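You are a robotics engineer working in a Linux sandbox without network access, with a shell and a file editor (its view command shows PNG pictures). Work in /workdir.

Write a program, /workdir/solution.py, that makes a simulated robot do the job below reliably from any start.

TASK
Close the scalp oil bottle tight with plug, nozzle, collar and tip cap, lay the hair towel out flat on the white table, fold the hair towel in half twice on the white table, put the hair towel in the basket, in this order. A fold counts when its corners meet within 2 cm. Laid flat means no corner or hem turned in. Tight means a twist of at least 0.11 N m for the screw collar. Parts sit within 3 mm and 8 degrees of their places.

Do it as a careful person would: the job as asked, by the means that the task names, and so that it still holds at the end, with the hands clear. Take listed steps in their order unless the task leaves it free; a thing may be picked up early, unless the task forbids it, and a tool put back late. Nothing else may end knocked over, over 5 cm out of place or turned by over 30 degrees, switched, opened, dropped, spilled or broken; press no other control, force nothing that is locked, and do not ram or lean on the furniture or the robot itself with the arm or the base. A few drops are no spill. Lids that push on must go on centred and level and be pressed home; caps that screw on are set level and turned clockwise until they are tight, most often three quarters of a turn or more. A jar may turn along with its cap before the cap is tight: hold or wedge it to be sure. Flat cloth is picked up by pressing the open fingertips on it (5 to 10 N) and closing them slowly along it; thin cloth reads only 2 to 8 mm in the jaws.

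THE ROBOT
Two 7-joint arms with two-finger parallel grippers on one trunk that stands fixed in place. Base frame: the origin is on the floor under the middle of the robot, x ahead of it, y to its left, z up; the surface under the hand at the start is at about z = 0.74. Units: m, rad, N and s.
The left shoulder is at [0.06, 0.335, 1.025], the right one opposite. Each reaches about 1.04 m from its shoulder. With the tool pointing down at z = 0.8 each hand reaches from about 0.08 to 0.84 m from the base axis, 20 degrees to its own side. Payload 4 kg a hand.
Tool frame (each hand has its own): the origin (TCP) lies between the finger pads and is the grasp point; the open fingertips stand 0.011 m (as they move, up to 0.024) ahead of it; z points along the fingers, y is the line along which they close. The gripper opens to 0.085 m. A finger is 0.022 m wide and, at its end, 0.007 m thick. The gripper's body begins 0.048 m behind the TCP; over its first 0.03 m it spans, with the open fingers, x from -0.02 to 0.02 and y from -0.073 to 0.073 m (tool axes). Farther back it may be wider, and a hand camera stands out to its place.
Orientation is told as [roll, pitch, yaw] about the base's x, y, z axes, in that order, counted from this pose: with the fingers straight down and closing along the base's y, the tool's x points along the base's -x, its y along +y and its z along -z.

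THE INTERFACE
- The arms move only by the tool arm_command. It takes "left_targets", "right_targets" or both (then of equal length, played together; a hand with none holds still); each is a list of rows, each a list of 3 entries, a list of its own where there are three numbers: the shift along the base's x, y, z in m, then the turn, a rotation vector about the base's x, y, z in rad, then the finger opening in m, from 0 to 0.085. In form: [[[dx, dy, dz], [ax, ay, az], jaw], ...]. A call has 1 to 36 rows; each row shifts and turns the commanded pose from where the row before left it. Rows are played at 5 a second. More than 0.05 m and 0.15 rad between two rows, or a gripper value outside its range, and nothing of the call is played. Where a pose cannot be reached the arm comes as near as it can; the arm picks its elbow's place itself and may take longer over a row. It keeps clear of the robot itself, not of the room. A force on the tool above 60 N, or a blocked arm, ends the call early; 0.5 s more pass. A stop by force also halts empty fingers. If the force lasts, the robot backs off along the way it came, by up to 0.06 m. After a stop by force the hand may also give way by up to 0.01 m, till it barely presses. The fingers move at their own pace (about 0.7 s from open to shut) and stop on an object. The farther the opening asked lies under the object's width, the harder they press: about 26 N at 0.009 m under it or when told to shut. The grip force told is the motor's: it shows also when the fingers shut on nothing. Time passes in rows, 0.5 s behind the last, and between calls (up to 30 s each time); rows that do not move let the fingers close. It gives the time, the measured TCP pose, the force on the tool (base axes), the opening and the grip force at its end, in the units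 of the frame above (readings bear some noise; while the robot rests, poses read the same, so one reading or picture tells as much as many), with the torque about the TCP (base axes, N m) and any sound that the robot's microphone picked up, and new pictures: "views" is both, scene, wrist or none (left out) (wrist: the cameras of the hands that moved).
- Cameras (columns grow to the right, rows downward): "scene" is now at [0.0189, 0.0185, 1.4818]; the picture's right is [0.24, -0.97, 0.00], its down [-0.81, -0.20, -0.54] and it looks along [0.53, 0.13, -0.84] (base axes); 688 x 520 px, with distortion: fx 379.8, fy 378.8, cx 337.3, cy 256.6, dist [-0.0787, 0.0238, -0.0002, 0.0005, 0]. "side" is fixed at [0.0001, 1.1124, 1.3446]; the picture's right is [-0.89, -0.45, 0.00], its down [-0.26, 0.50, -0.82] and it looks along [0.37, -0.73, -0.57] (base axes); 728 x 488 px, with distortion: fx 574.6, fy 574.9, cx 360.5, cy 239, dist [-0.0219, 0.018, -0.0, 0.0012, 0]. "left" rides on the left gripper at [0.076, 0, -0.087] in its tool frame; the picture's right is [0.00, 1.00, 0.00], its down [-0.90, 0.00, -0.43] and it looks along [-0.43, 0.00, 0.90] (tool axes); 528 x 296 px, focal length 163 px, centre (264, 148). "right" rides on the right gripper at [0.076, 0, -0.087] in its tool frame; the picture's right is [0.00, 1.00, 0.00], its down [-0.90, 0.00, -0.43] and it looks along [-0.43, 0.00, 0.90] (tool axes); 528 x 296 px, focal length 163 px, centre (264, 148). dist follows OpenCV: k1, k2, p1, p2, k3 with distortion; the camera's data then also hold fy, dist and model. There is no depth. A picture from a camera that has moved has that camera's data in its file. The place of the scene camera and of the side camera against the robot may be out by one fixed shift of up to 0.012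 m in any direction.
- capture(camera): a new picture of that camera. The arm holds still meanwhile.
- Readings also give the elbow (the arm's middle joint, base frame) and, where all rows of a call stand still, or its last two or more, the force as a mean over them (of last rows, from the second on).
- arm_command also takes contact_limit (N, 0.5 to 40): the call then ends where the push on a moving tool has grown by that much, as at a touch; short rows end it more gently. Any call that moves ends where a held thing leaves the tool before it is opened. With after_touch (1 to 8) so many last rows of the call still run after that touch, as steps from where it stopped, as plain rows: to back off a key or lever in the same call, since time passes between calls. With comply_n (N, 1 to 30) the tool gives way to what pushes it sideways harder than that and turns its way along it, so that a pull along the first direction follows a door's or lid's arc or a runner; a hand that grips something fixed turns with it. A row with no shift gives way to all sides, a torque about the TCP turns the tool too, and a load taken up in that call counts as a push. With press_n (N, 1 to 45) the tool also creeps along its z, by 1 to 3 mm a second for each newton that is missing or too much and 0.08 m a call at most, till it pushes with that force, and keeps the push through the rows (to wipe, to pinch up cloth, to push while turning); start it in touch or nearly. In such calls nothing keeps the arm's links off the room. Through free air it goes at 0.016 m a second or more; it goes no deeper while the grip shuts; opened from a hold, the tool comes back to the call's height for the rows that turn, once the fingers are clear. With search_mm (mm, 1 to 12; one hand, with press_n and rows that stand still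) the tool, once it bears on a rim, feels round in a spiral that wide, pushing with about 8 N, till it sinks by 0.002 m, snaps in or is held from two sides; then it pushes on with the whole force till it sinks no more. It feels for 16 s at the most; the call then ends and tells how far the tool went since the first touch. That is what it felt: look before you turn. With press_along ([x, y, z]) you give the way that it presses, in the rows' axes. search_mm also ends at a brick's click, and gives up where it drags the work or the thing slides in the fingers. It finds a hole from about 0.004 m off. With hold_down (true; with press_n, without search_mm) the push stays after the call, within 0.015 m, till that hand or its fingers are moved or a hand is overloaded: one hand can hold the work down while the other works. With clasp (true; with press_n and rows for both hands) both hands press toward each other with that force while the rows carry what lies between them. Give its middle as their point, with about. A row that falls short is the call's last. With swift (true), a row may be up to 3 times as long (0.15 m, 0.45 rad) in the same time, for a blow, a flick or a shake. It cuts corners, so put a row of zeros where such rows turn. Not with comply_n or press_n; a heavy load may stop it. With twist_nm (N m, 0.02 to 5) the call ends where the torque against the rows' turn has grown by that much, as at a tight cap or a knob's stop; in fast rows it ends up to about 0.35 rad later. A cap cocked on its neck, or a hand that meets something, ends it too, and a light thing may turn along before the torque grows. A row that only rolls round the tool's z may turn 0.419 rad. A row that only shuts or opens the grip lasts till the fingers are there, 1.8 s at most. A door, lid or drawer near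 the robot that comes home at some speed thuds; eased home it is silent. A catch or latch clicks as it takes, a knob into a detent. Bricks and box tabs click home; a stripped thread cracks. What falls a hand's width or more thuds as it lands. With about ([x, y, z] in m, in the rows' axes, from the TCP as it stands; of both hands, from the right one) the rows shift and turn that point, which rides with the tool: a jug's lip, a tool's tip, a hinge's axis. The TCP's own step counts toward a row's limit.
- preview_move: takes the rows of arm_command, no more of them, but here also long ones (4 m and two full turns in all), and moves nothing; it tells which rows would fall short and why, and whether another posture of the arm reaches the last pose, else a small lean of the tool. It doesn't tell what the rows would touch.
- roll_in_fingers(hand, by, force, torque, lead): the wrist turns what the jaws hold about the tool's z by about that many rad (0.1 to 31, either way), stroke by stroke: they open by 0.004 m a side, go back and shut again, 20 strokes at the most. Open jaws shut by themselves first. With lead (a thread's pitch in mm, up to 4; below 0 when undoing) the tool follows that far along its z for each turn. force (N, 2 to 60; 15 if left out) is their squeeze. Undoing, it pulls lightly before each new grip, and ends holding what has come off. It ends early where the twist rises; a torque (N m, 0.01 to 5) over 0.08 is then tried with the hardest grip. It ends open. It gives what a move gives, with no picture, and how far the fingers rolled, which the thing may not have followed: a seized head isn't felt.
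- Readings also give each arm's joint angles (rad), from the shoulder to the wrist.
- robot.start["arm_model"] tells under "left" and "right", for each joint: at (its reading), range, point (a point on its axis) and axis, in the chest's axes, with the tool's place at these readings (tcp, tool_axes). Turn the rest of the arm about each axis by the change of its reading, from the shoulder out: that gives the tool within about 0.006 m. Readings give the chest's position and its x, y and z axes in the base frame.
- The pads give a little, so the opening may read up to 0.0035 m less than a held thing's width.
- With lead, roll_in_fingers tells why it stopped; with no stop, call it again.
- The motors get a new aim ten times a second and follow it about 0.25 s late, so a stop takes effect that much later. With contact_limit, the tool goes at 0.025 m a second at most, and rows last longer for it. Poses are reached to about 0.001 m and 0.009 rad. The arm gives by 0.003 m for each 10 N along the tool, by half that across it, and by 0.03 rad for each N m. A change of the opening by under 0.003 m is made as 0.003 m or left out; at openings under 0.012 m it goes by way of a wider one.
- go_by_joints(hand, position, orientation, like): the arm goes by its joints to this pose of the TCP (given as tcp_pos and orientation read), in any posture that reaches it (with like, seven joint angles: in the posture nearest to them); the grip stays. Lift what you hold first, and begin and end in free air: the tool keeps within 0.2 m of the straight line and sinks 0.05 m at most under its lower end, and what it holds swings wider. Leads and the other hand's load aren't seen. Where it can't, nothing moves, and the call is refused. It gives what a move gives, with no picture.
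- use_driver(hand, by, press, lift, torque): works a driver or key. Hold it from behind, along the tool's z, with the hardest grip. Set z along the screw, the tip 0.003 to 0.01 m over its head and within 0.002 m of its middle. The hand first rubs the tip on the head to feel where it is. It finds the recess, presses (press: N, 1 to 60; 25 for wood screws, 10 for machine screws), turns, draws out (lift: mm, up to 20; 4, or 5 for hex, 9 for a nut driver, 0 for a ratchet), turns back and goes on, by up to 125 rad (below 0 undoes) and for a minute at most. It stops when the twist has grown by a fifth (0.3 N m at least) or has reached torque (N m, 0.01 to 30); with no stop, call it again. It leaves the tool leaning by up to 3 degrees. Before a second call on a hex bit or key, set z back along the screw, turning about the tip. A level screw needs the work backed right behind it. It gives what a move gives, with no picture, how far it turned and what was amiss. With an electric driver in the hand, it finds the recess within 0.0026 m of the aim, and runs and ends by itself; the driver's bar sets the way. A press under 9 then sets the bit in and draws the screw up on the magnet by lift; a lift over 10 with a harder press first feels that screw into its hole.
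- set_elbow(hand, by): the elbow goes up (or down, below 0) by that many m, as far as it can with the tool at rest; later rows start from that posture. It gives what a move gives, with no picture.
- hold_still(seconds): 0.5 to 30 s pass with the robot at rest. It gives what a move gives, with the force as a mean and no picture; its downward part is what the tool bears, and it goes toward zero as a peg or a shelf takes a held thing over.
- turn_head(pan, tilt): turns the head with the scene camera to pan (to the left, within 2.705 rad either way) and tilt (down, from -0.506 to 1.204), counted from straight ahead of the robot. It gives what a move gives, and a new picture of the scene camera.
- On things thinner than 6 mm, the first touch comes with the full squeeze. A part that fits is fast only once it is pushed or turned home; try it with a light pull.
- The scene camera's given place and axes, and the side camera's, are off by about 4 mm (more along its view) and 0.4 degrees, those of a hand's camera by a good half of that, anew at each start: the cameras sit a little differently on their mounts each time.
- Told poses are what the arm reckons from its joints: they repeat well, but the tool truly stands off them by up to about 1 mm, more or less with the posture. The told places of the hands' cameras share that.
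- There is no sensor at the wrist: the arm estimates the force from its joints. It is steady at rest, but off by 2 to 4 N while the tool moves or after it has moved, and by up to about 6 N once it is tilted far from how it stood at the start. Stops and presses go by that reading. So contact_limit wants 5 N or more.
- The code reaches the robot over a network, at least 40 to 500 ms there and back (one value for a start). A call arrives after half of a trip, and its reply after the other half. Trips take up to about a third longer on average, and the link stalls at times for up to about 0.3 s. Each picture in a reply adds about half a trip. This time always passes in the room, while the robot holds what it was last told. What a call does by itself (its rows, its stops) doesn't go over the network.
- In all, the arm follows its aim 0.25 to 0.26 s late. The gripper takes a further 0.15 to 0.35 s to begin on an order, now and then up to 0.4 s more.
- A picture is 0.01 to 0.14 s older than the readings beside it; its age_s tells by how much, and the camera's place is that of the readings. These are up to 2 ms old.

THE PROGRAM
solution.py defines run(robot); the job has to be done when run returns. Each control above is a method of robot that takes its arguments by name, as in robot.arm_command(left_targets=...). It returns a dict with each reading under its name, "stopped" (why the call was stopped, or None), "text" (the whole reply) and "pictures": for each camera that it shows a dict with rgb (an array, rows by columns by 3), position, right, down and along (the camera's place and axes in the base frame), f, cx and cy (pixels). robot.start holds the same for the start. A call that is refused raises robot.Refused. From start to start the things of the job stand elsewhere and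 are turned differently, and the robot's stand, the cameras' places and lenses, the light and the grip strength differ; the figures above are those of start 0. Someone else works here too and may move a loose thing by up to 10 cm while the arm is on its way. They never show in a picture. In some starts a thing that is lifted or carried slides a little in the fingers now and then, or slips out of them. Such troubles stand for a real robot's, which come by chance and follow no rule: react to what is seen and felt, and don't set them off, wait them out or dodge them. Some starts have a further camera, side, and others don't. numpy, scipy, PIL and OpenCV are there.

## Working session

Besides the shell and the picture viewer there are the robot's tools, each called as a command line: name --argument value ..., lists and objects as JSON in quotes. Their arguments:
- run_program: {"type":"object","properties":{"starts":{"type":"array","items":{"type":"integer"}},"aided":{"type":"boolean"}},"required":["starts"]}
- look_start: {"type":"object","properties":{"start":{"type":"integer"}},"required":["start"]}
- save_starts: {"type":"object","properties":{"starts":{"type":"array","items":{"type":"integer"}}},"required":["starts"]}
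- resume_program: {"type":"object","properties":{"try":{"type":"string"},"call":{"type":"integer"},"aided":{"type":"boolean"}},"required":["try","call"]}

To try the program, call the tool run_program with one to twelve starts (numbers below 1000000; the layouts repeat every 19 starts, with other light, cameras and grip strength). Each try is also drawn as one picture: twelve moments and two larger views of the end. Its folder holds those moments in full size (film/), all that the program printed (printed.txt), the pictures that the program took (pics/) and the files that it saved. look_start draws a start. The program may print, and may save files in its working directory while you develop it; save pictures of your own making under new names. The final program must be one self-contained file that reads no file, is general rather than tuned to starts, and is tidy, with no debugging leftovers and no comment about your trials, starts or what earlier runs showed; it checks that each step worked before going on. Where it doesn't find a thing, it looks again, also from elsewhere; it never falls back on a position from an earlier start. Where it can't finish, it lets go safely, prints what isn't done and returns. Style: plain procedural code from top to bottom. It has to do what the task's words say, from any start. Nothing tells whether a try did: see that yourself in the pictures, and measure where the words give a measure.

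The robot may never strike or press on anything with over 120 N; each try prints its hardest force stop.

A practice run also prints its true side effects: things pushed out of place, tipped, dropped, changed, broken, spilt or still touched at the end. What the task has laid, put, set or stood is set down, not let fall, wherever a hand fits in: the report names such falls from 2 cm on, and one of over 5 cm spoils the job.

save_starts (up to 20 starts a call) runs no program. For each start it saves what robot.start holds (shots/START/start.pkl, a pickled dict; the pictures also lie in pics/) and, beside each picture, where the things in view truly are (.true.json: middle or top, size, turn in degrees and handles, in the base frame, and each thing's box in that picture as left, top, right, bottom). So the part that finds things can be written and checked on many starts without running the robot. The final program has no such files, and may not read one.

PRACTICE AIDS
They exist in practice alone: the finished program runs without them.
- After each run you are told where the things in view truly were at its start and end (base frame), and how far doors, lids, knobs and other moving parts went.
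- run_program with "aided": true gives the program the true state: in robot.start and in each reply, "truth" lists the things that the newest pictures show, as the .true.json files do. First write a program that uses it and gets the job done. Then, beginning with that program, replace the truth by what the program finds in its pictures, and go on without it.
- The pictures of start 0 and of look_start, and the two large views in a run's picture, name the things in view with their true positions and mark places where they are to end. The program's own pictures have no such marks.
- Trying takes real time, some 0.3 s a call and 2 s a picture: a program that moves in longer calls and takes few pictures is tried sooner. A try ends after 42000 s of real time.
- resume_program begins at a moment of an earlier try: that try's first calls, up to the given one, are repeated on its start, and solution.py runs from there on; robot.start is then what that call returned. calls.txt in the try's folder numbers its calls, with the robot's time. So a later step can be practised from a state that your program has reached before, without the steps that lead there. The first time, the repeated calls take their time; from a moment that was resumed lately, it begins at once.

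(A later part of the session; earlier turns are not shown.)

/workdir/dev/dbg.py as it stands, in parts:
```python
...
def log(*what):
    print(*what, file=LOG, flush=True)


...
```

View /workdir/v/b1.png

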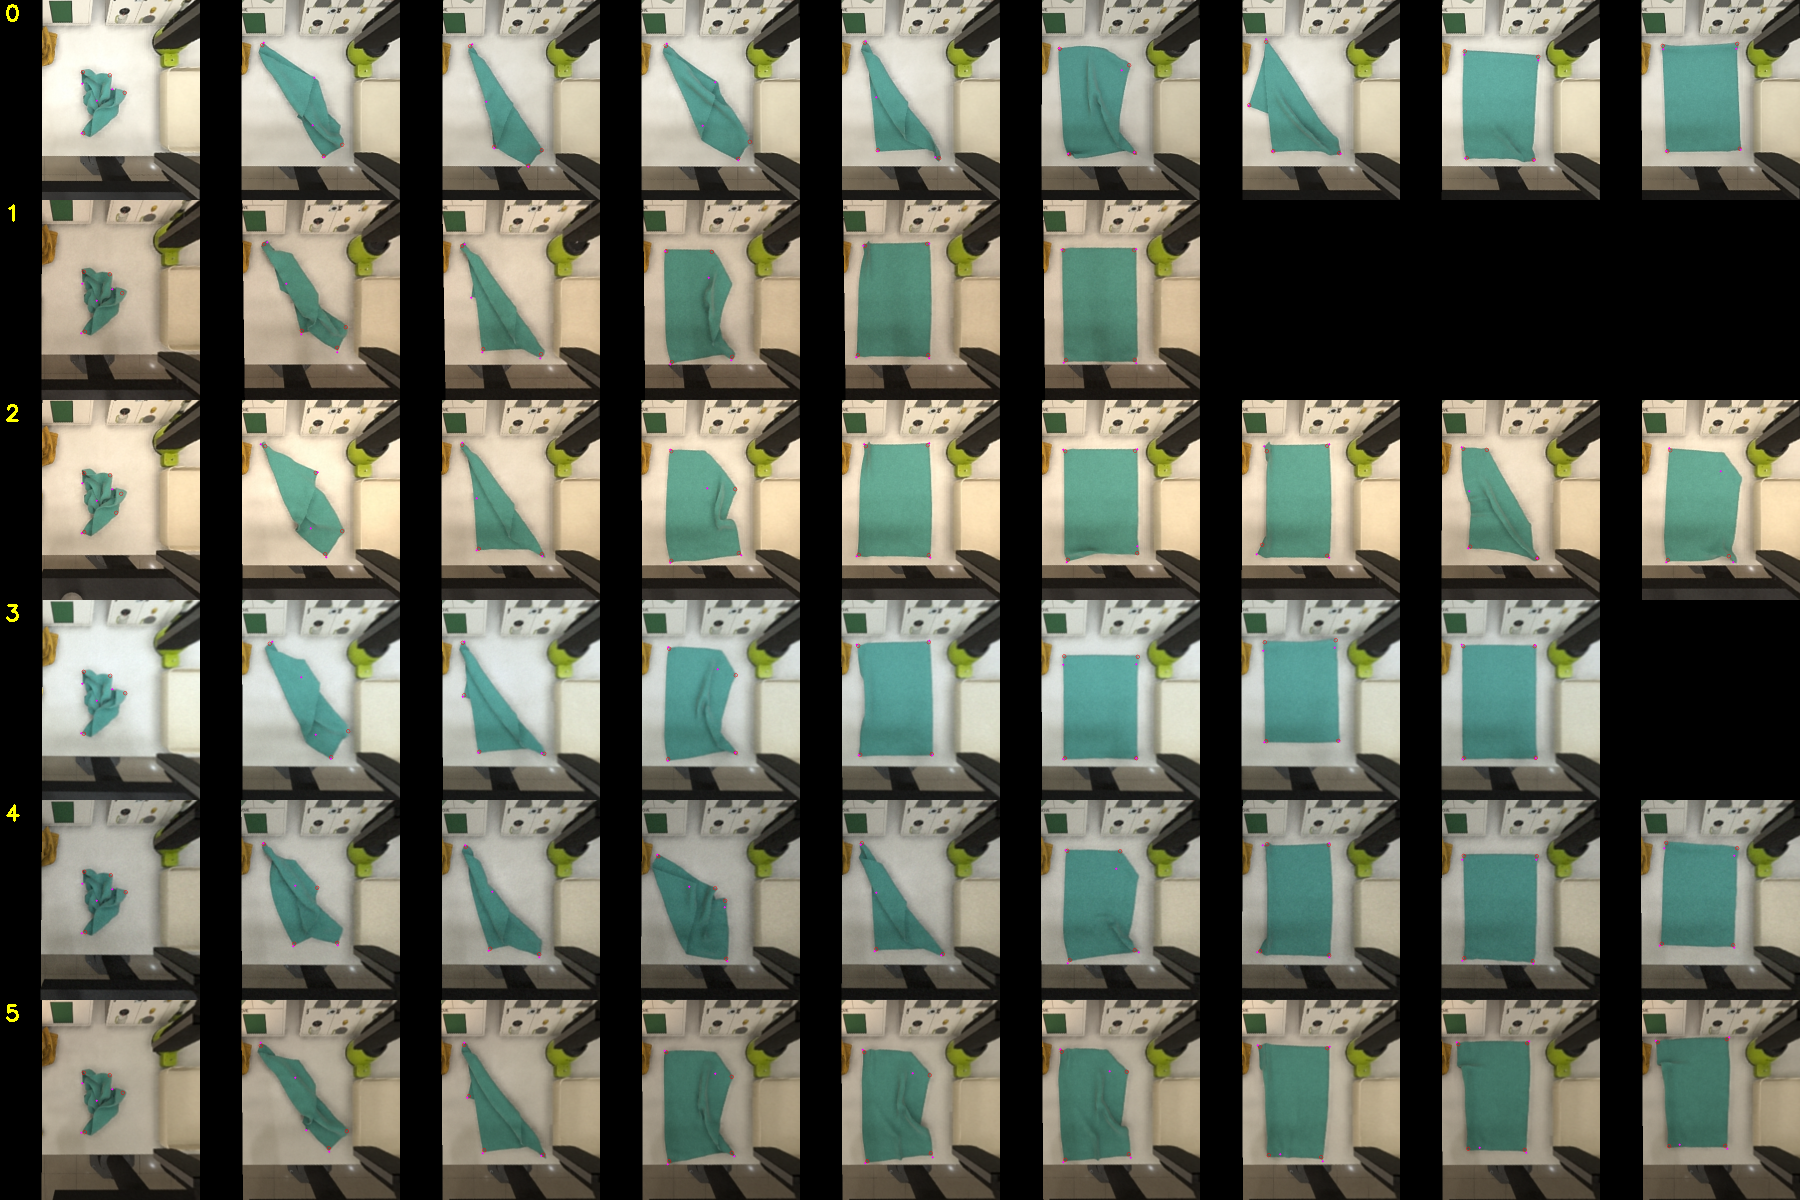

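View /workdir/v/b2.png

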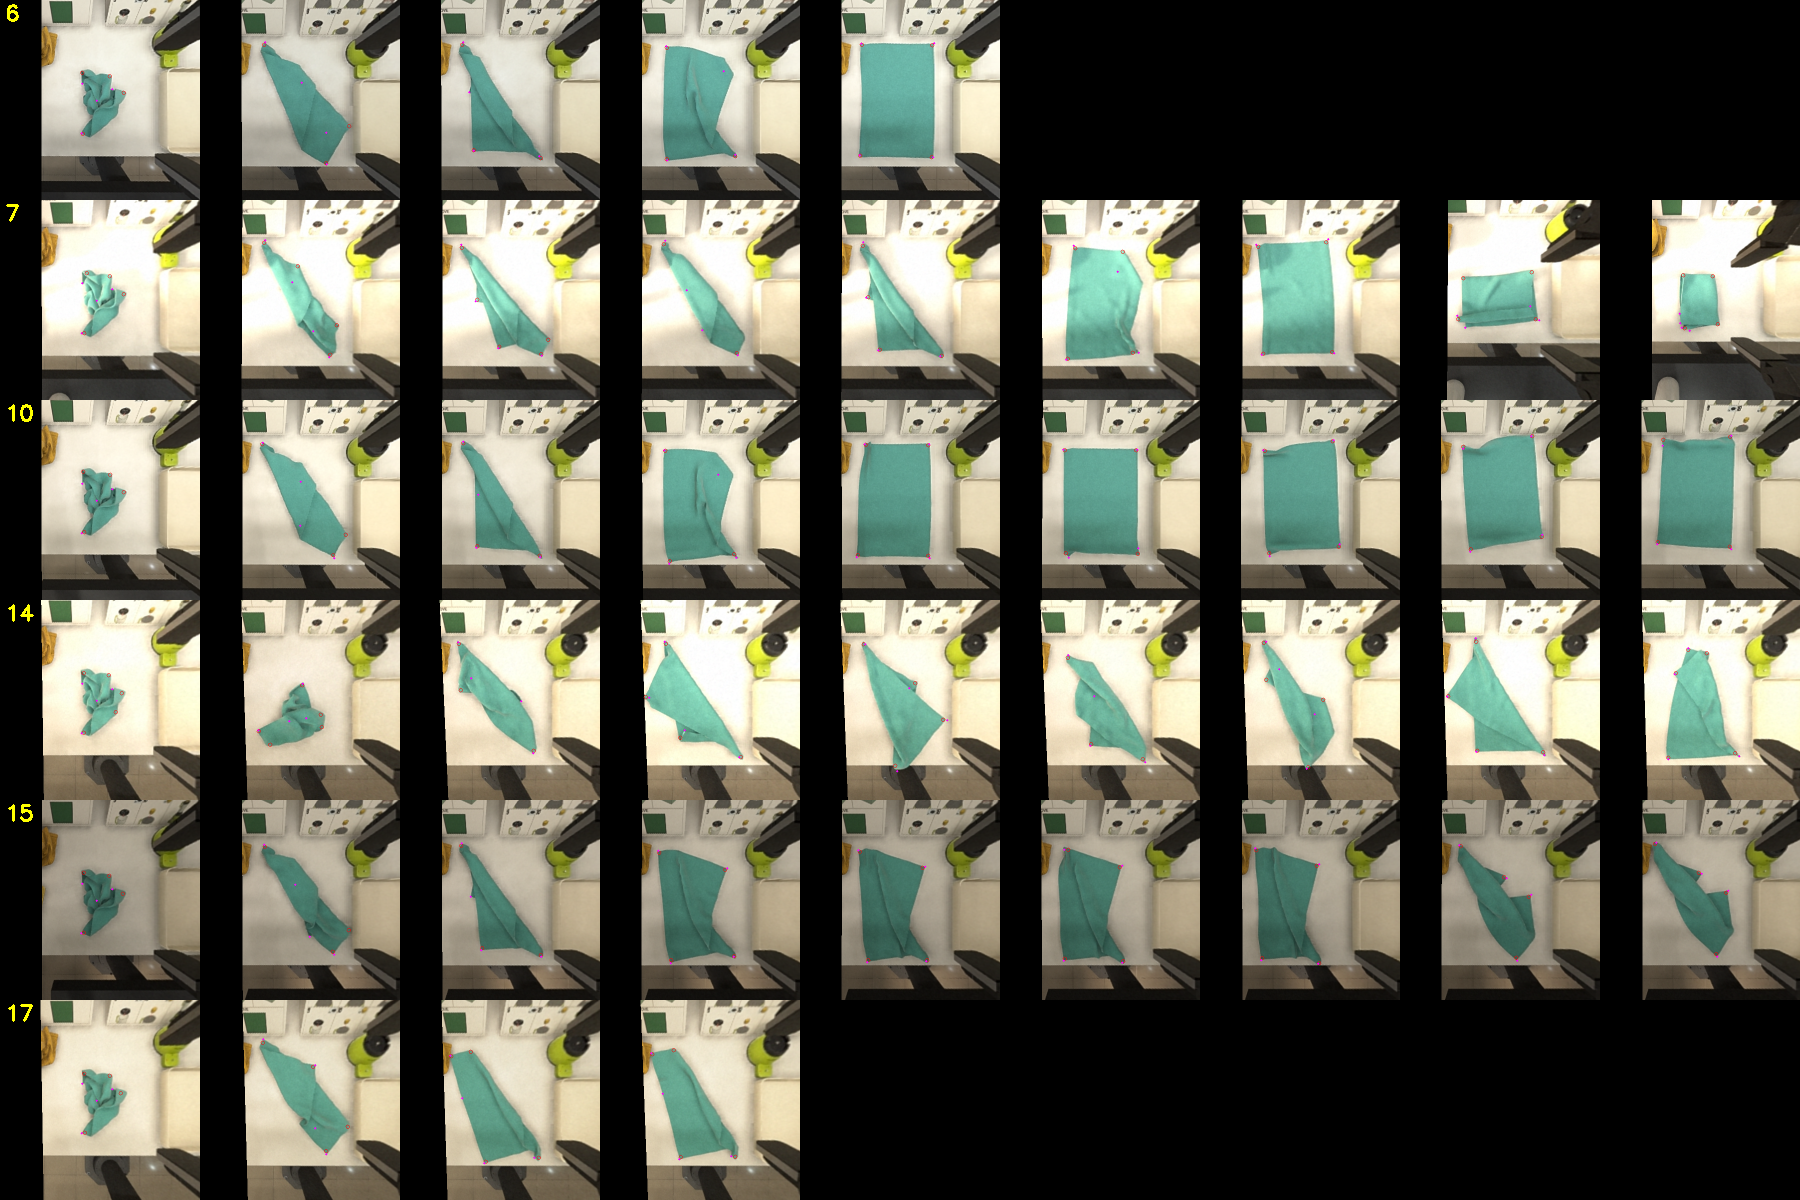

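```bash
cd /workdir && for k in 0 1 2 3 4 5 6 7 10 14 15 17; do echo "== $k $(grep START runs/029_start$k/log.txt | cut -c1-40)"; grep -h "ACTION\|MISSED\|^pinch\|look " runs/029_start$k/log.txt | python3 -c "
import sys,re
o=''
for l in sys.stdin:
    if l.startswith('ACTION'): o+='\n  '+' '.join(l.split()[1:3])
    elif l.startswith('pinched'):
        m=re.search(r' ([lr]) \[(.*?)\] F \[(.*?)\] w (\S+)',l); p=[float(v) for v in m.group(2).split(',')]
        o+=' %s(z%.3f F%.0f w%.1f)'%(m.group(1),p[2],float(m.group(3).split(',')[2]),1000*float(m.group(4)))
    elif l.startswith('pinch stopped'): o+=' STOP'
    elif l.startswith('MISSED'): o+=' MISS'
    else: o+=' ->'+l.split()[-1]
print(o)
"; done
```

```text
== 0 START 0 {'actions': 9, 'depth': 0.013, '
 ->0.2
  tip l(z0.767 F8 w8.5) ->0.42
  diagonal l(z0.768 F9 w7.5) r(z0.767 F8 w8.5) ->0.38
  tip l(z0.765 F8 w13.7) ->0.47
  diagonal l(z0.767 F8 w7.5) r(z0.767 F8 w4.8) ->0.44
  hem 0.0 STOP l(z0.768 F8 w6.4) r(z0.764 F9 w4.8) ->0.79
  diagonal l(z0.768 F8 w6.0) r(z0.766 F8 w7.2) ->0.58
  hem 0.0 l(z0.767 F8 w6.0) r(z0.767 F8 w6.4) ->0.92
  hem 3.1 l(z0.768 F8 w16.4) r(z0.769 F8 w10.8) ->0.93
  hem 0.0 l(z0.768 F10 w6.8) r(z0.766 F8 w6.0)
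== 1 START 1 {'actions': 9, 'depth': 0.019, '
 ->0.2
  tip l(z0.765 F9 w12.8) ->0.37
  diagonal l(z0.765 F8 w12.8) r(z0.768 F8 w8.0) ->0.44
  hem 0.0 l(z0.768 F8 w4.8) r(z0.767 F9 w8.3) ->0.77
  hem -1.6 l(z0.768 F8 w6.1) r(z0.768 F6 w5.1) ->0.98
  hem 0.0 l(z0.767 F7 w6.4) r(z0.768 F9 w4.5) ->1.0 l(z0.767 F8 w9.0) r(z0.768 F8 w0.0) MISS
== 2 START 2 {'actions': 9, 'depth': 0.025, '
 ->0.2
  tip l(z0.767 F8 w6.8) ->0.48
  diagonal l(z0.764 F8 w14.8) r(z0.768 F8 w6.5) ->0.46
  hem 0.0 l(z0.768 F6 w5.2) r(z0.764 F8 w6.5) ->0.84
  hem -1.6 l(z0.768 F8 w4.4) r(z0.768 F8 w7.3) ->0.97
  hem 0.0 l(z0.768 F9 w4.4) r(z0.768 F8 w4.4) ->0.94
  hem -1.6 l(z0.768 F8 w4.4) r(z0.768 F7 w4.4) ->0.89
  diagonal l(z0.768 F8 w4.4) r(z0.768 F8 w7.3) ->0.62
  hem 0.0 l(z0.768 F8 w6.8) r(z0.767 F8 w7.5) ->0.92
  hem -1.6 l(z0.768 F8 w4.4) r(z0.768 F7 w4.4)
== 3 START 3 {'actions': 9, 'depth': 0.013, '
 ->0.2
  tip l(z0.767 F9 w7.6) ->0.48
  diagonal l(z0.764 F8 w7.6) r(z0.768 F8 w5.9) ->0.46
  hem 0.0 l(z0.767 F7 w5.1) r(z0.764 F8 w6.5) ->0.8
  hem -1.6 l(z0.767 F9 w7.6) r(z0.767 F7 w7.6) ->0.95
  hem 0.0 l(z0.767 F8 w6.7) r(z0.767 F8 w5.7) ->0.91
  hem 3.1 l(z0.769 F9 w14.0) r(z0.769 F9 w8.1) ->0.9
  hem 0.0 l(z0.766 F8 w5.7) r(z0.767 F8 w4.9) ->1.0 l(z0.767 F8 w5.1) r(z0.768 F6 w0.0) MISS
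== 4 START 4 {'actions': 9, 'depth': 0.019, '
 ->0.2
  tip l(z0.765 F7 w13.9) ->0.47
  diagonal l(z0.765 F8 w13.2) r(z0.769 F8 w6.7) ->0.39
  hem 0.0 l(z0.772 F8 w3.1) r(z0.770 F9 w5.3) ->0.6
  diagonal l(z0.769 F8 w5.3) r(z0.768 F8 w6.7) ->0.45
  hem 0.0 l(z0.768 F9 w4.8) r(z0.764 F8 w6.5) ->0.89
  hem -1.6 l(z0.768 F8 w7.7) r(z0.768 F8 w7.2) ->0.89
  hem 0.0 l(z0.769 F8 w5.3) r(z0.769 F10 w5.5) ->0.94
  hem 3.1 l(z0.768 F8 w6.5) r(z0.770 F9 w6.0) ->0.9
  hem 0.0 l(z0.768 F7 w5.3) r(z0.769 F8 w6.0)
== 5 START 5 {'actions': 9, 'depth': 0.025, '
 ->0.2
  tip l(z0.764 F10 w10.8) ->0.39
  diagonal l(z0.766 F8 w6.7) r(z0.768 F7 w5.3) ->0.45
  hem 0.0 l(z0.768 F8 w5.3) r(z0.764 F9 w6.0) ->0.81
  hem -1.6 l(z0.768 F7 w4.3) r(z0.768 F7 w1.2) MISS ->0.83
  hem -1.6 l(z0.768 F8 w4.3) r(z0.768 F7 w0.0) MISS ->0.87
  hem -1.6 l(z0.768 F8 w7.2) r(z0.768 F8 w4.1) ->0.87
  hem 3.1 l(z0.767 F8 w0.5) r(z0.767 F8 w0.0) MISS ->0.88
  hem 3.1 l(z0.767 F8 w0.0) r(z0.766 F7 w0.0) MISS ->0.87
  hem 3.1 l(z0.769 F9 w4.1) r(z0.762 F8 w20.4) MISS
== 6 START 6 {'actions': 9, 'depth': 0.013, '
 ->0.2
  tip l(z0.767 F8 w6.6) ->0.54
  diagonal l(z0.766 F8 w7.4) r(z0.768 F8 w4.7) ->0.45
  hem 0.0 l(z0.767 F8 w5.1) r(z0.764 F9 w4.7) ->0.78
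  hem -1.6 l(z0.767 F8 w4.3) r(z0.767 F8 w4.3) ->1.0 l(z0.768 F7 w3.9) r(z0.767 F9 w2.0) MISS
== 7 START 7 {'actions': 9, 'depth': 0.019, '
 ->0.2
  tip l(z0.768 F9 w6.0) ->0.36
  diagonal STOP l(z0.764 F8 w5.6) r(z0.767 F8 w7.2) ->0.4
  tip l(z0.764 F8 w7.2) ->0.39
  diagonal l(z0.764 F8 w7.2) r(z0.767 F8 w4.8) ->0.44
  hem 0.0 l(z0.767 F9 w4.8) r(z0.764 F8 w6.8) ->0.88
  hem -1.6 l(z0.767 F8 w4.4) r(z0.768 F9 w4.0) ->0.96 l(z0.768 F8 w4.8) r(z0.769 F9 w4.4) ->0.47 l(z0.770 F12 w12.0) r(z0.774 F12 w10.0) ->0.26
== 10 START 10 {'actions': 9, 'depth': 0.025, 
 ->0.2
  tip l(z0.764 F9 w13.7) ->0.48
  diagonal l(z0.765 F7 w8.4) r(z0.768 F8 w4.8) ->0.45
  hem 0.0 l(z0.768 F9 w4.8) r(z0.765 F8 w8.4) ->0.82
  hem -1.6 l(z0.768 F7 w5.3) r(z0.768 F8 w4.3) ->0.97
  hem 0.0 l(z0.768 F8 w5.3) r(z0.768 F8 w6.0) ->0.92
  hem 3.1 l(z0.768 F8 w4.8) r(z0.769 F9 w1.6) MISS ->0.94
  hem 3.1 l(z0.768 F8 w5.6) r(z0.767 F8 w5.3) MISS ->0.91
  hem 3.1 l(z0.768 F8 w5.6) r(z0.763 F9 w22.1) ->0.94
  hem 0.0 l(z0.768 F8 w4.3) r(z0.768 F8 w4.3)
== 14 START 14 {'actions': 9, 'depth': 0.013, 
 ->0.2
  tip l(z0.764 F10 w15.6) ->0.26
  tip l(z0.768 F8 w6.8) ->0.41
  diagonal l(z0.768 F8 w6.1) r(z0.768 F8 w6.8) ->0.52
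  tip l(z0.764 F8 w7.5) ->0.54
  diagonal l(z0.767 F9 w4.8) r(z0.769 F7 w6.8) ->0.46
  tip l(z0.766 F8 w7.1) ->0.43
  diagonal l(z0.767 F8 w7.1) r(z0.768 F8 w4.8) ->0.59
  hem 0.0 l(z0.767 F8 w4.8) r(z0.767 F8 w6.8) ->0.61
  hem -1.6 l(z0.771 F6 w6.8) r(z0.767 F8 w0.0) MISS
== 15 START 15 {'actions': 9, 'depth': 0.019, 
 ->0.2
  tip l(z0.764 F8 w7.6) ->0.4
  diagonal l(z0.764 F8 w7.2) r(z0.768 F7 w7.6) ->0.43
  hem 0.0 l(z0.767 F8 w6.4) r(z0.764 F8 w6.8) ->0.72
  hem -1.6 l(z0.767 F8 w16.4) r(z0.768 F8 w0.0) MISS ->0.7
  hem -1.6 l(z0.767 F8 w5.2) r(z0.768 F8 w0.0) MISS ->0.69
  hem -1.6 l(z0.768 F9 w5.6) r(z0.768 F7 w0.0) MISS ->0.7
  tip l(z0.768 F8 w4.0) ->0.47
  diagonal l(z0.767 F8 w7.2) r(z0.768 F8 w3.2) MISS ->0.47
  diagonal l(z0.765 F7 w12.4) r(z0.768 F9 w4.4)
== 17 START 17 {'actions': 9, 'depth': 0.025, 
 ->0.2
  tip l(z0.767 F10 w7.2) ->0.49
  diagonal l(z0.770 F9 w3.2) r(z0.767 F7 w4.9) ->0.58
  tip l(z0.767 F8 w0.0) MISS ->0.58
  hem -1.6 STOP
```

```bash
cd /workdir && for k in 0 1 2 3 4 5 6 7 10 14 15 17; do echo "== $k"; grep -h "ACTION\|MISSED\|^pinch\|look " runs/029_start$k/log.txt | python3 -c "
import sys,re,numpy as np
o=''
for l in sys.stdin:
    if l.startswith('ACTION'): act=' '.join(l.split()[1:3])
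    elif l.startswith('pinched'):
        m=re.search(r' ([lr]) \[(.*?)\] F \[(.*?)\] w (\S+)',l); p=[float(v) for v in m.group(2).split(',')]
        lean=np.array([-p[5],p[4]]) # direction fingers point
        lean=np.array([-p[5],p[4]]); c=np.array([np.cos(p[3]+np.pi/2),np.sin(p[3]+np.pi/2)])
        w=1000*float(m.group(4))
        if w<3.5 or abs(lean@c)>0.03: print('  ',act,m.group(1),p[:2],'lean along closing %.3f across %.3f'%(lean@c,lean[0]*c[1]-lean[1]*c[0]),'w %.1f'%w)
"; done
```

```text
== 0
   hem 3.1 r [0.736, 0.014] lean along closing 0.145 across -0.089 w 10.8
== 1
   hem 0.0 l [0.756, 0.161] lean along closing 0.044 across 0.005 w 9.0
   hem 0.0 r [0.759, -0.075] lean along closing 0.119 across -0.042 w 0.0
== 2
   hem 0.0 l [0.328, 0.33] lean along closing -0.040 across -0.004 w 4.4
== 3
   hem 3.1 r [0.733, -0.034] lean along closing 0.099 across -0.043 w 8.1
   hem 0.0 l [0.778, 0.213] lean along closing 0.068 across 0.007 w 5.1
   hem 0.0 r [0.779, -0.026] lean along closing 0.230 across -0.101 w 0.0
== 4
   hem 0.0 l [0.395, 0.202] lean along closing 0.009 across -0.002 w 3.1
   hem 3.1 r [0.734, 0.074] lean along closing 0.223 across -0.137 w 6.0
== 5
   diagonal l [0.805, 0.376] lean along closing 0.058 across -0.111 w 6.7
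   hem -1.6 r [0.403, 0.341] lean along closing -0.138 across -0.080 w 1.2
   hem -1.6 r [0.405, 0.342] lean along closing -0.147 across -0.085 w 0.0
   hem -1.6 r [0.41, 0.349] lean along closing -0.169 across -0.098 w 4.1
   hem 3.1 l [0.812, 0.376] lean along closing 0.143 across -0.011 w 0.5
   hem 3.1 r [0.812, 0.16] lean along closing 0.514 across -0.358 w 0.0
   hem 3.1 l [0.818, 0.382] lean along closing 0.162 across -0.005 w 0.0
   hem 3.1 r [0.825, 0.161] lean along closing 0.586 across -0.360 w 0.0
   hem 3.1 l [0.823, 0.384] lean along closing 0.199 across -0.003 w 4.1
   hem 3.1 r [0.842, 0.165] lean along closing 0.616 across -0.354 w 20.4
== 6
   hem -1.6 l [0.784, 0.268] lean along closing 0.067 across 0.007 w 3.9
   hem -1.6 r [0.787, 0.032] lean along closing 0.301 across -0.151 w 2.0
== 7
   hem -1.6 r [0.741, 0.05] lean along closing 0.210 across -0.104 w 4.4
== 10
   hem 3.1 r [0.75, 0.074] lean along closing 0.252 across -0.148 w 1.6
   hem 3.1 r [0.779, 0.084] lean along closing 0.368 across -0.147 w 5.3
   hem 3.1 r [0.8, 0.088] lean along closing 0.413 across -0.159 w 22.1
== 14
   diagonal l [0.864, 0.334] lean along closing 0.159 across -0.259 w 6.1
   diagonal l [0.862, 0.316] lean along closing 0.142 across -0.259 w 4.8
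   tip l [0.817, 0.287] lean along closing 0.139 across -0.091 w 7.1
   diagonal l [0.866, 0.317] lean along closing 0.166 across -0.279 w 7.1
   hem -1.6 r [0.466, 0.299] lean along closing -0.135 across -0.059 w 0.0
== 15
   hem -1.6 r [0.358, 0.34] lean along closing -0.087 across -0.052 w 0.0
   hem -1.6 r [0.359, 0.347] lean along closing -0.110 across -0.061 w 0.0
   hem -1.6 r [0.362, 0.352] lean along closing -0.140 across -0.056 w 0.0
   diagonal r [0.382, 0.179] lean along closing -0.009 across -0.005 w 3.2
== 17
   diagonal l [0.872, 0.313] lean along closing 0.199 across -0.260 w 3.2
   tip l [0.825, 0.348] lean along closing 0.153 across -0.092 w 0.0
```

```bash
cd /workdir && grep -A60 "^FLAT" runs/029_start7/log.txt | cut -c1-330; grep -B3 "^FLAT" runs/029_start7/log.txt | cut -c1-300; ls runs/029_start7/pics | tail -30
```

```text
FLAT 221.6
pinched t 235.0 r 2685 l [0.725, 0.274, 0.768, -1.533, -0.007, -0.01] F [-2.8, 0.6, 8.1] w 0.0048 44.0
pinched t 235.0 r 2685 r [0.741, 0.05, 0.769, -1.524, 0.114, -0.205] F [3.5, 2.8, 8.8] w 0.0044 43.9
carry [([0.721, 0.274, 0.787, -1.531, 0.002, 0.003], 0.0048, [0.0, 1.1, -0.1, 0.9, 0.1, 1.2, -1.7]), ([0.727, 0.044, 0.78, -1.532, 0.101, -0.174], 0.0044, [0.6, 1.2, 0.2, 0.6, -0.2, 1.1, 1.2])]
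carry [([0.365, 0.268, 0.783, -1.531, 0.002, 0.003], 0.0048, [0.1, 0.5, -0.1, 2.3, 0.1, 0.3, -2.0]), ([0.375, 0.041, 0.783, -1.529, 0.005, -0.007], 0.0044, [1.0, 0.7, 0.2, 1.7, -0.2, 0.7, 0.9])]
   placed 243.7 [[350, -16, 743], [322, 279, 744], [360, 308, 762], [397, 19, 753]] 0.47
   look 8 250.4 [[350, -16, 743], [321, 279, 744], [368, 311, 758], [407, 20, 754]] 0.47
   rect [0.4301 0.1466] 0.054 [0.1929 0.2862] 0.021 tips [([0.354, -0.004], 1.7), ([0.543, 0.013], 1.51), ([0.519, 0.288], 1.66), ([0.355, 0.307], 1.63)] hems []
FOLD1 250.4
pinched t 266.1 r 3047 l [0.507, 0.031, 0.77, -3.088, -0.005, -0.0] F [0.6, -1.8, 11.9] w 0.012 40.3
pinched t 266.1 r 3047 r [0.37, 0.028, 0.774, 0.051, 0.005, -0.009] F [0.6, 2.0, 12.1] w 0.01 40.2
carry [([0.503, 0.035, 0.786, -3.088, 0.002, 0.003], 0.0064, [0.3, 0.9, -0.4, 1.5, 0.4, 0.9, -1.0]), ([0.367, 0.024, 0.788, 0.059, -0.007, -0.0], 0.0084, [0.8, 0.7, -0.1, 1.8, 0.1, 0.7, 2.3])]
carry [([0.494, 0.223, 0.801, -3.087, 0.002, -0.004], 0.0064, [-0.1, 0.7, -0.5, 1.8, 0.5, 0.7, -0.7]), ([0.358, 0.215, 0.8, 0.056, 0.004, 0.004], 0.0084, [1.0, 1.0, -0.1, 1.1, 0.1, 1.1, 2.1])]
   placed 272.0 [[341, 207, 770], [309, 241, 743], [323, 273, 767], [386, 221, 811]] 0.24
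   look 9 280.7 [[339, 278, 766], [309, 241, 743], [321, 273, 764], [377, 281, 750]] 0.26
   rect [0.4298 0.2056] 0.061 [0.2031 0.1422] 0.0094 tips [([0.335, 0.128], 1.6), ([0.526, 0.149], 1.93), ([0.53, 0.267], 1.83), ([0.319, 0.261], 1.84)] hems []
FOLD2 280.7
clamped t 295.3 r 3288 r [0.432, 0.157, 0.786, -3.085, 0.78, 0.052] F [-1.0, 2.3, -0.2] w 0.0084 43.7
   clamped 295.3 [[339, 284, 766], [307, 247, 743], [320, 279, 766], [377, 287, 750]] 0.23
   over rim 299.9 [[361, 6, 781], [341, -12, 743], [324, 9, 755], [398, 3, 751]] 0.19
in basket t 303.1 r 3391 r [0.446, -0.249, 0.8, -3.142, 0.782, -0.0] F [1.2, 3.1, -1.6] w 0.0084 44.3
   in basket 303.1 [[356, -156, 826], [340, -141, 771], [317, -160, 810], [384, -138, 795]] 0.2
left basket t 307.3 r 3435 r [0.445, -0.287, 0.931, -3.141, 0.779, -0.002] F [0.6, 2.6, -3.4] w 0.0452 0.1
STOWED 307.3
   END 309.0 [[355, -161, 824], [340, -138, 782], [314, -167, 809], [386, -141, 799]] 0.23
   look 7 221.6 [[308, 4, 743], [302, 294, 743], [742, 315, 746], [764, 27, 743]] 0.96
   rect [0.5287 0.1516] 0.042 [0.4366 0.2784] 0.0091 tips [([0.313, 0.011], 1.63), ([0.752, 0.035], 1.74), ([0.734, 0.307], 1.7), ([0.306, 0.287], 1.52)] hems [(1.6, 0.017), (0.0, 0.019), (-1.5, 0.029), (-3.1, 0.031)]
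flat? [0.437 0.278] 0.0091 0.0111
FLAT 221.6
096_left.json
096_left.png
096_right.json
096_right.png
096_scene.json
096_scene.png
099_left.json
099_left.png
099_right.json
099_right.png
105_left.json
105_left.png
105_right.json
105_right.png
105_scene.json
105_scene.png
108_left.json
108_left.png
108_right.json
108_right.png
113_scene.json
113_scene.png
114_scene.json
114_scene.png
115_scene.json
115_scene.png
118_right.json
118_right.png
118_scene.json
118_scene.png
```

```bash
cd /workdir && for r in 026 027 028; do for d in runs/${r}_start*; do [ -f $d/log.txt ] && grep -h "^pinch" $d/log.txt | python3 -c "
import sys,re,numpy as np
for l in sys.stdin:
    m=re.search(r' ([lr]) \[(.*?)\] F \[(.*?)\] w (\S+)',l)
    if not m: continue
    p=[float(v) for v in m.group(2).split(',')]
    lean=np.array([-p[5],p[4]]); c=np.array([np.cos(p[3]+np.pi/2),np.sin(p[3]+np.pi/2)])
    w=1000*float(m.group(4))
    if w<2.5: print('$d'[5:],m.group(1),p[:4],'lean %.3f across %.3f'%(lean@c,lean[0]*c[1]-lean[1]*c[0]),'w %.1f'%w)
"; done; done
```

```text
026_start1 l [0.723, 0.123, 0.975, -2.121] lean 0.207 across -0.064 w 0.0
026_start1 l [0.864, 0.336, 0.8, -1.345] lean 0.373 across 0.071 w 0.0
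026_start14 l [0.867, 0.329, 0.769, -2.524] lean 0.189 across -0.264 w 0.0
026_start14 l [0.844, 0.339, 0.772, -2.945] lean 0.050 across -0.239 w 0.0
026_start2 l [0.379, 0.26, 0.768, -0.777] lean -0.006 across -0.000 w 1.6
027_start0 r [0.735, 0.013, 0.767, -3.956] lean -0.153 across -0.049 w 0.0
027_start1 l [0.394, 0.135, 0.768, -3.892] lean 0.000 across -0.001 w 0.0
027_start17 l [0.854, 0.252, 0.768, -2.466] lean 0.201 across -0.204 w 2.3
027_start2 l [0.346, 0.254, 0.768, -3.745] lean -0.007 across -0.011 w 1.6
027_start2 l [0.385, 0.252, 0.769, -4.028] lean -0.003 across -0.009 w 1.6
027_start3 r [0.699, 0.004, 0.77, -3.943] lean -0.049 across -0.007 w 1.9
027_start4 l [0.364, 0.284, 0.768, -3.766] lean 0.003 across -0.010 w 0.5
027_start5 l [0.446, 0.29, 0.767, -3.789] lean 0.002 across -0.003 w 0.0
027_start7 l [0.42, 0.192, 1.005, -1.154] lean 0.584 across 0.581 w 0.0
027_start7 r [0.36, -0.072, 0.918, -2.599] lean 0.004 across -0.000 w 0.0
027_start7 l [0.42, 0.192, 1.005, -1.159] lean 0.587 across 0.575 w 0.0
027_start7 r [0.359, -0.071, 0.92, -2.601] lean 0.000 across 0.004 w 0.0
028_start14 r [0.701, 0.062, 0.768, -3.402] lean -0.100 across -0.099 w 0.0
028_start17 l [0.806, 0.251, 0.768, -2.497] lean 0.100 across -0.106 w 0.0
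028_start5 r [0.811, 0.346, 0.798, -2.749] lean -0.500 across -1.465 w 0.0
028_start5 r [0.824, 0.322, 0.796, -2.959] lean -0.780 across -1.332 w 0.0
```

```bash
cd /workdir && for k in 0 1 3 4 6 10; do echo "== $k $(grep START runs/029_start$k/log.txt | cut -c23-38)"; python3 - <<EOF
import re,numpy as np,ast
L=open('runs/029_start$k/log.txt').read().split('\n')
on=False
for i,l in enumerate(L):
    if l.startswith('ACTION'):
        on='True' in l
        if on: print(' ',l[7:16])
    if l.startswith('FLAT'): break
    if on and l.startswith('carry'):
        m=re.findall(r'\(\[([^\]]*)\], ([\d.]+)',l); last=[[round(1000*float(v)) for v in a.split(',')[:3]] for a,b in m]
    if on and (l.strip().startswith('hang') or l.strip().startswith('look')):
        print('     tcp',last,l.strip())
EOF
done
```

```text
== 0  'depth': 0.013,
  hem 0.0 T
     tcp [[825, 246, 1199], [825, 33, 1200]] hang 245.8 [[841, 16, 1176], [829, 270, 1182], [834, 284, 765], [825, -7, 793]] 0.1
     tcp [[371, 246, 777], [371, 32, 777]] look 8 262.5 [[329, 2, 743], [338, 278, 749], [752, 284, 743], [730, -13, 743]] 0.92
  hem 3.1 T
     tcp [[315, 260, 1200], [316, 16, 1200]] hang 282.4 [[299, -15, 774], [284, 279, 776], [319, 273, 1164], [312, -10, 1174]] 0.08
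     tcp [[769, 262, 777], [770, 16, 777]] look 9 300.1 [[372, -23, 743], [366, 274, 748], [774, 288, 743], [777, -6, 743]] 0.93
  hem 0.0 T
     tcp [[824, 260, 1200], [825, 19, 1199]] hang 319.6 [[841, 1, 1176], [834, 280, 1183], [817, 295, 772], [833, 1, 769]] 0.08
== 1  'depth': 0.019,
  hem -1.6 
     tcp [[766, -141, 1050], [373, -142, 1050]] hang 156.2 [[349, -154, 785], [346, -121, 1013], [797, -144, 1026], [796, -122, 801]] 0.13
     tcp [[769, 165, 777], [372, 164, 774]] look 5 171.6 [[338, -78, 743], [343, 216, 746], [789, 186, 743], [797, -77, 743]] 0.98
  hem 0.0 T
     tcp [[824, 156, 1200], [825, -79, 1200]] hang 193.3 [[835, -94, 1153], [840, 173, 1167], [827, 176, 780], [847, -115, 788]] 0.08
     tcp [[371, 154, 777], [371, -77, 777]] look 6 212.0 [[317, -105, 743], [320, 185, 746], [772, 193, 743], [774, -104, 743]] 1.0
== 3  'depth': 0.013,
  hem -1.6 
     tcp [[765, -92, 1050], [375, -92, 1051]] hang 139.8 [[362, -66, 774], [350, -90, 1032], [788, -90, 1053], [807, -69, 799]] 0.11
     tcp [[767, 215, 775], [373, 215, 775]] look 5 153.4 [[351, -40, 743], [351, 255, 744], [793, 263, 748], [809, -27, 743]] 0.95
  hem 0.0 T
     tcp [[825, 208, 1199], [824, -29, 1198]] hang 177.3 [[838, -48, 1177], [834, 232, 1175], [833, 233, 761], [828, -57, 767]] 0.07
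     tcp [[371, 207, 776], [370, -29, 777]] look 6 194.0 [[337, -55, 743], [335, 236, 743], [713, 238, 743], [714, -56, 743]] 0.91
  hem 3.1 T
     tcp [[316, 213, 1200], [316, -34, 1201]] hang 213.1 [[309, -62, 807], [290, 224, 802], [315, 242, 1176], [316, -48, 1160]] 0.08
     tcp [[770, 211, 777], [770, -34, 776]] look 7 230.9 [[405, -66, 743], [403, 232, 743], [768, 238, 743], [780, -49, 743]] 0.9
  hem 0.0 T
     tcp [[825, 207, 1200], [825, -32, 1199]] hang 251.6 [[841, -48, 1175], [833, 232, 1173], [834, 242, 764], [826, -51, 768]] 0.07
     tcp [[371, 209, 776], [371, -30, 777]] look 8 268.7 [[337, -53, 743], [334, 239, 743], [792, 244, 743], [791, -51, 743]] 1.0
== 4  'depth': 0.019,
  hem -1.6 
     tcp [[763, 10, 1050], [376, 9, 1050]] hang 222.7 [[345, 14, 781], [350, 31, 1012], [792, 11, 1047], [793, 52, 800]] 0.11
     tcp [[765, 313, 775], [375, 313, 776]] look 7 238.0 [[341, 72, 743], [362, 361, 743], [791, 339, 743], [799, 74, 743]] 0.89
  hem 0.0 T
     tcp [[825, 301, 1200], [824, 76, 1201]] hang 258.8 [[846, 60, 1168], [832, 325, 1154], [830, 329, 779], [814, 50, 793]] 0.08
     tcp [[370, 302, 777], [371, 76, 777]] look 8 277.1 [[316, 56, 743], [328, 341, 746], [733, 341, 743], [733, 44, 743]] 0.94
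  hem 3.1 T
     tcp [[316, 310, 1198], [316, 68, 1201]] hang 310.9 [[317, 59, 781], [321, 354, 795], [317, 323, 1172], [327, 48, 1152]] 0.06
     tcp [[769, 311, 776], [770, 69, 777]] look 9 328.4 [[381, 54, 743], [388, 351, 747], [778, 333, 743], [749, 52, 743]] 0.9
  hem 0.0 T
     tcp [[825, 308, 1200], [825, 71, 1200]] hang 348.9 [[843, 58, 1164], [838, 324, 1163], [833, 331, 783], [833, 40, 797]] 0.09
== 6  'depth': 0.013,
  hem -1.6 
     tcp [[768, -41, 1050], [372, -43, 1050]] hang 135.2 [[346, -53, 769], [348, -42, 1033], [798, -43, 1048], [778, -14, 774]] 0.08
     tcp [[770, 265, 775], [372, 266, 776]] look 5 150.2 [[341, 6, 743], [350, 301, 746], [797, 296, 749], [798, 4, 743]] 1.0
== 10 , 'depth': 0.025
  hem -1.6 
     tcp [[765, 8, 1050], [375, 8, 1050]] hang 132.9 [[347, -1, 780], [342, 22, 1010], [801, 16, 1022], [793, 34, 801]] 0.09
     tcp [[767, 314, 776], [374, 314, 775]] look 5 147.1 [[338, 71, 743], [343, 364, 744], [794, 331, 743], [795, 72, 743]] 0.97
  hem 0.0 T
     tcp [[824, 303, 1199], [824, 73, 1200]] hang 170.5 [[854, 62, 1154], [839, 331, 1157], [836, 321, 776], [846, 30, 799]] 0.08
     tcp [[371, 305, 777], [371, 73, 779]] look 6 188.1 [[378, 38, 743], [340, 315, 744], [772, 336, 743], [773, 40, 743]] 0.92
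  hem 3.1 T
     tcp [[744, 306, 790], [742, 69, 786]] look 7 220.0 [[395, 31, 743], [347, 311, 744], [770, 337, 743], [810, 55, 743]] 0.94
  hem 3.1 T
     tcp [[739, 303, 788], [770, 77, 785]] look 8 247.3 [[432, 22, 743], [365, 310, 745], [777, 336, 743], [826, 65, 743]] 0.91
  hem 3.1 T
     tcp [[315, 303, 1200], [314, 74, 1201]] hang 285.2 [[324, 81, 771], [249, 326, 804], [326, 331, 1175], [329, 53, 1157]] 0.08
     tcp [[769, 305, 777], [769, 74, 777]] look 9 303.3 [[374, 65, 743], [395, 362, 750], [789, 339, 743], [828, 64, 743]] 0.94
  hem 0.0 T
     tcp [[824, 307, 1200], [825, 69, 1201]] hang 320.9 [[852, 58, 1154], [836, 332, 1157], [830, 325, 777], [840, 31, 795]] 0.07
```

```bash
cd /workdir && python3 tools/mont.py runs/029_start7/look07.png runs/029_start7/look08.png runs/029_start7/look09.png runs/029_start7/pics/096_scene.png runs/029_start7/pics/096_left.png runs/029_start7/pics/096_right.png runs/029_start7/pics/113_scene.png runs/029_start7/pics/114_scene.png runs/029_start7/pics/115_scene.png -c 3; cat tools/mont.py
```

```text
import cv2,sys,numpy as np,argparse
a=argparse.ArgumentParser(); a.add_argument('files',nargs='+'); a.add_argument('-c',type=int,default=3); a.add_argument('-s',type=float,default=1); a.add_argument('-x',default=None); a.add_argument('-o',default='v/a.png')
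a=a.parse_args()
ims=[]
for f in a.files:
    im=cv2.imread(f)
    if a.x:
        l,t,r,b=map(int,a.x.split(',')); im=im[t:b,l:r]
    im=cv2.resize(im,None,fx=a.s,fy=a.s,interpolation=cv2.INTER_CUBIC if a.s>1 else cv2.INTER_AREA)
    p=f.split('/'); cv2.putText(im,(p[1] if len(p)>2 else '')+' '+p[-1][:-4],(3,12),0,0.42,(0,0,255),1)
    ims.append(im)
H=max(i.shape[0] for i in ims); W=max(i.shape[1] for i in ims)
ims=[cv2.copyMakeBorder(i,0,H-i.shape[0],0,W-i.shape[1],0) for i in ims]
c=min(a.c,len(ims))
while len(ims)%c: ims.append(ims[0]*0)
cv2.imwrite(a.o,np.vstack([np.hstack(ims[j:j+c]) for j in range(0,len(ims),c)]))
```

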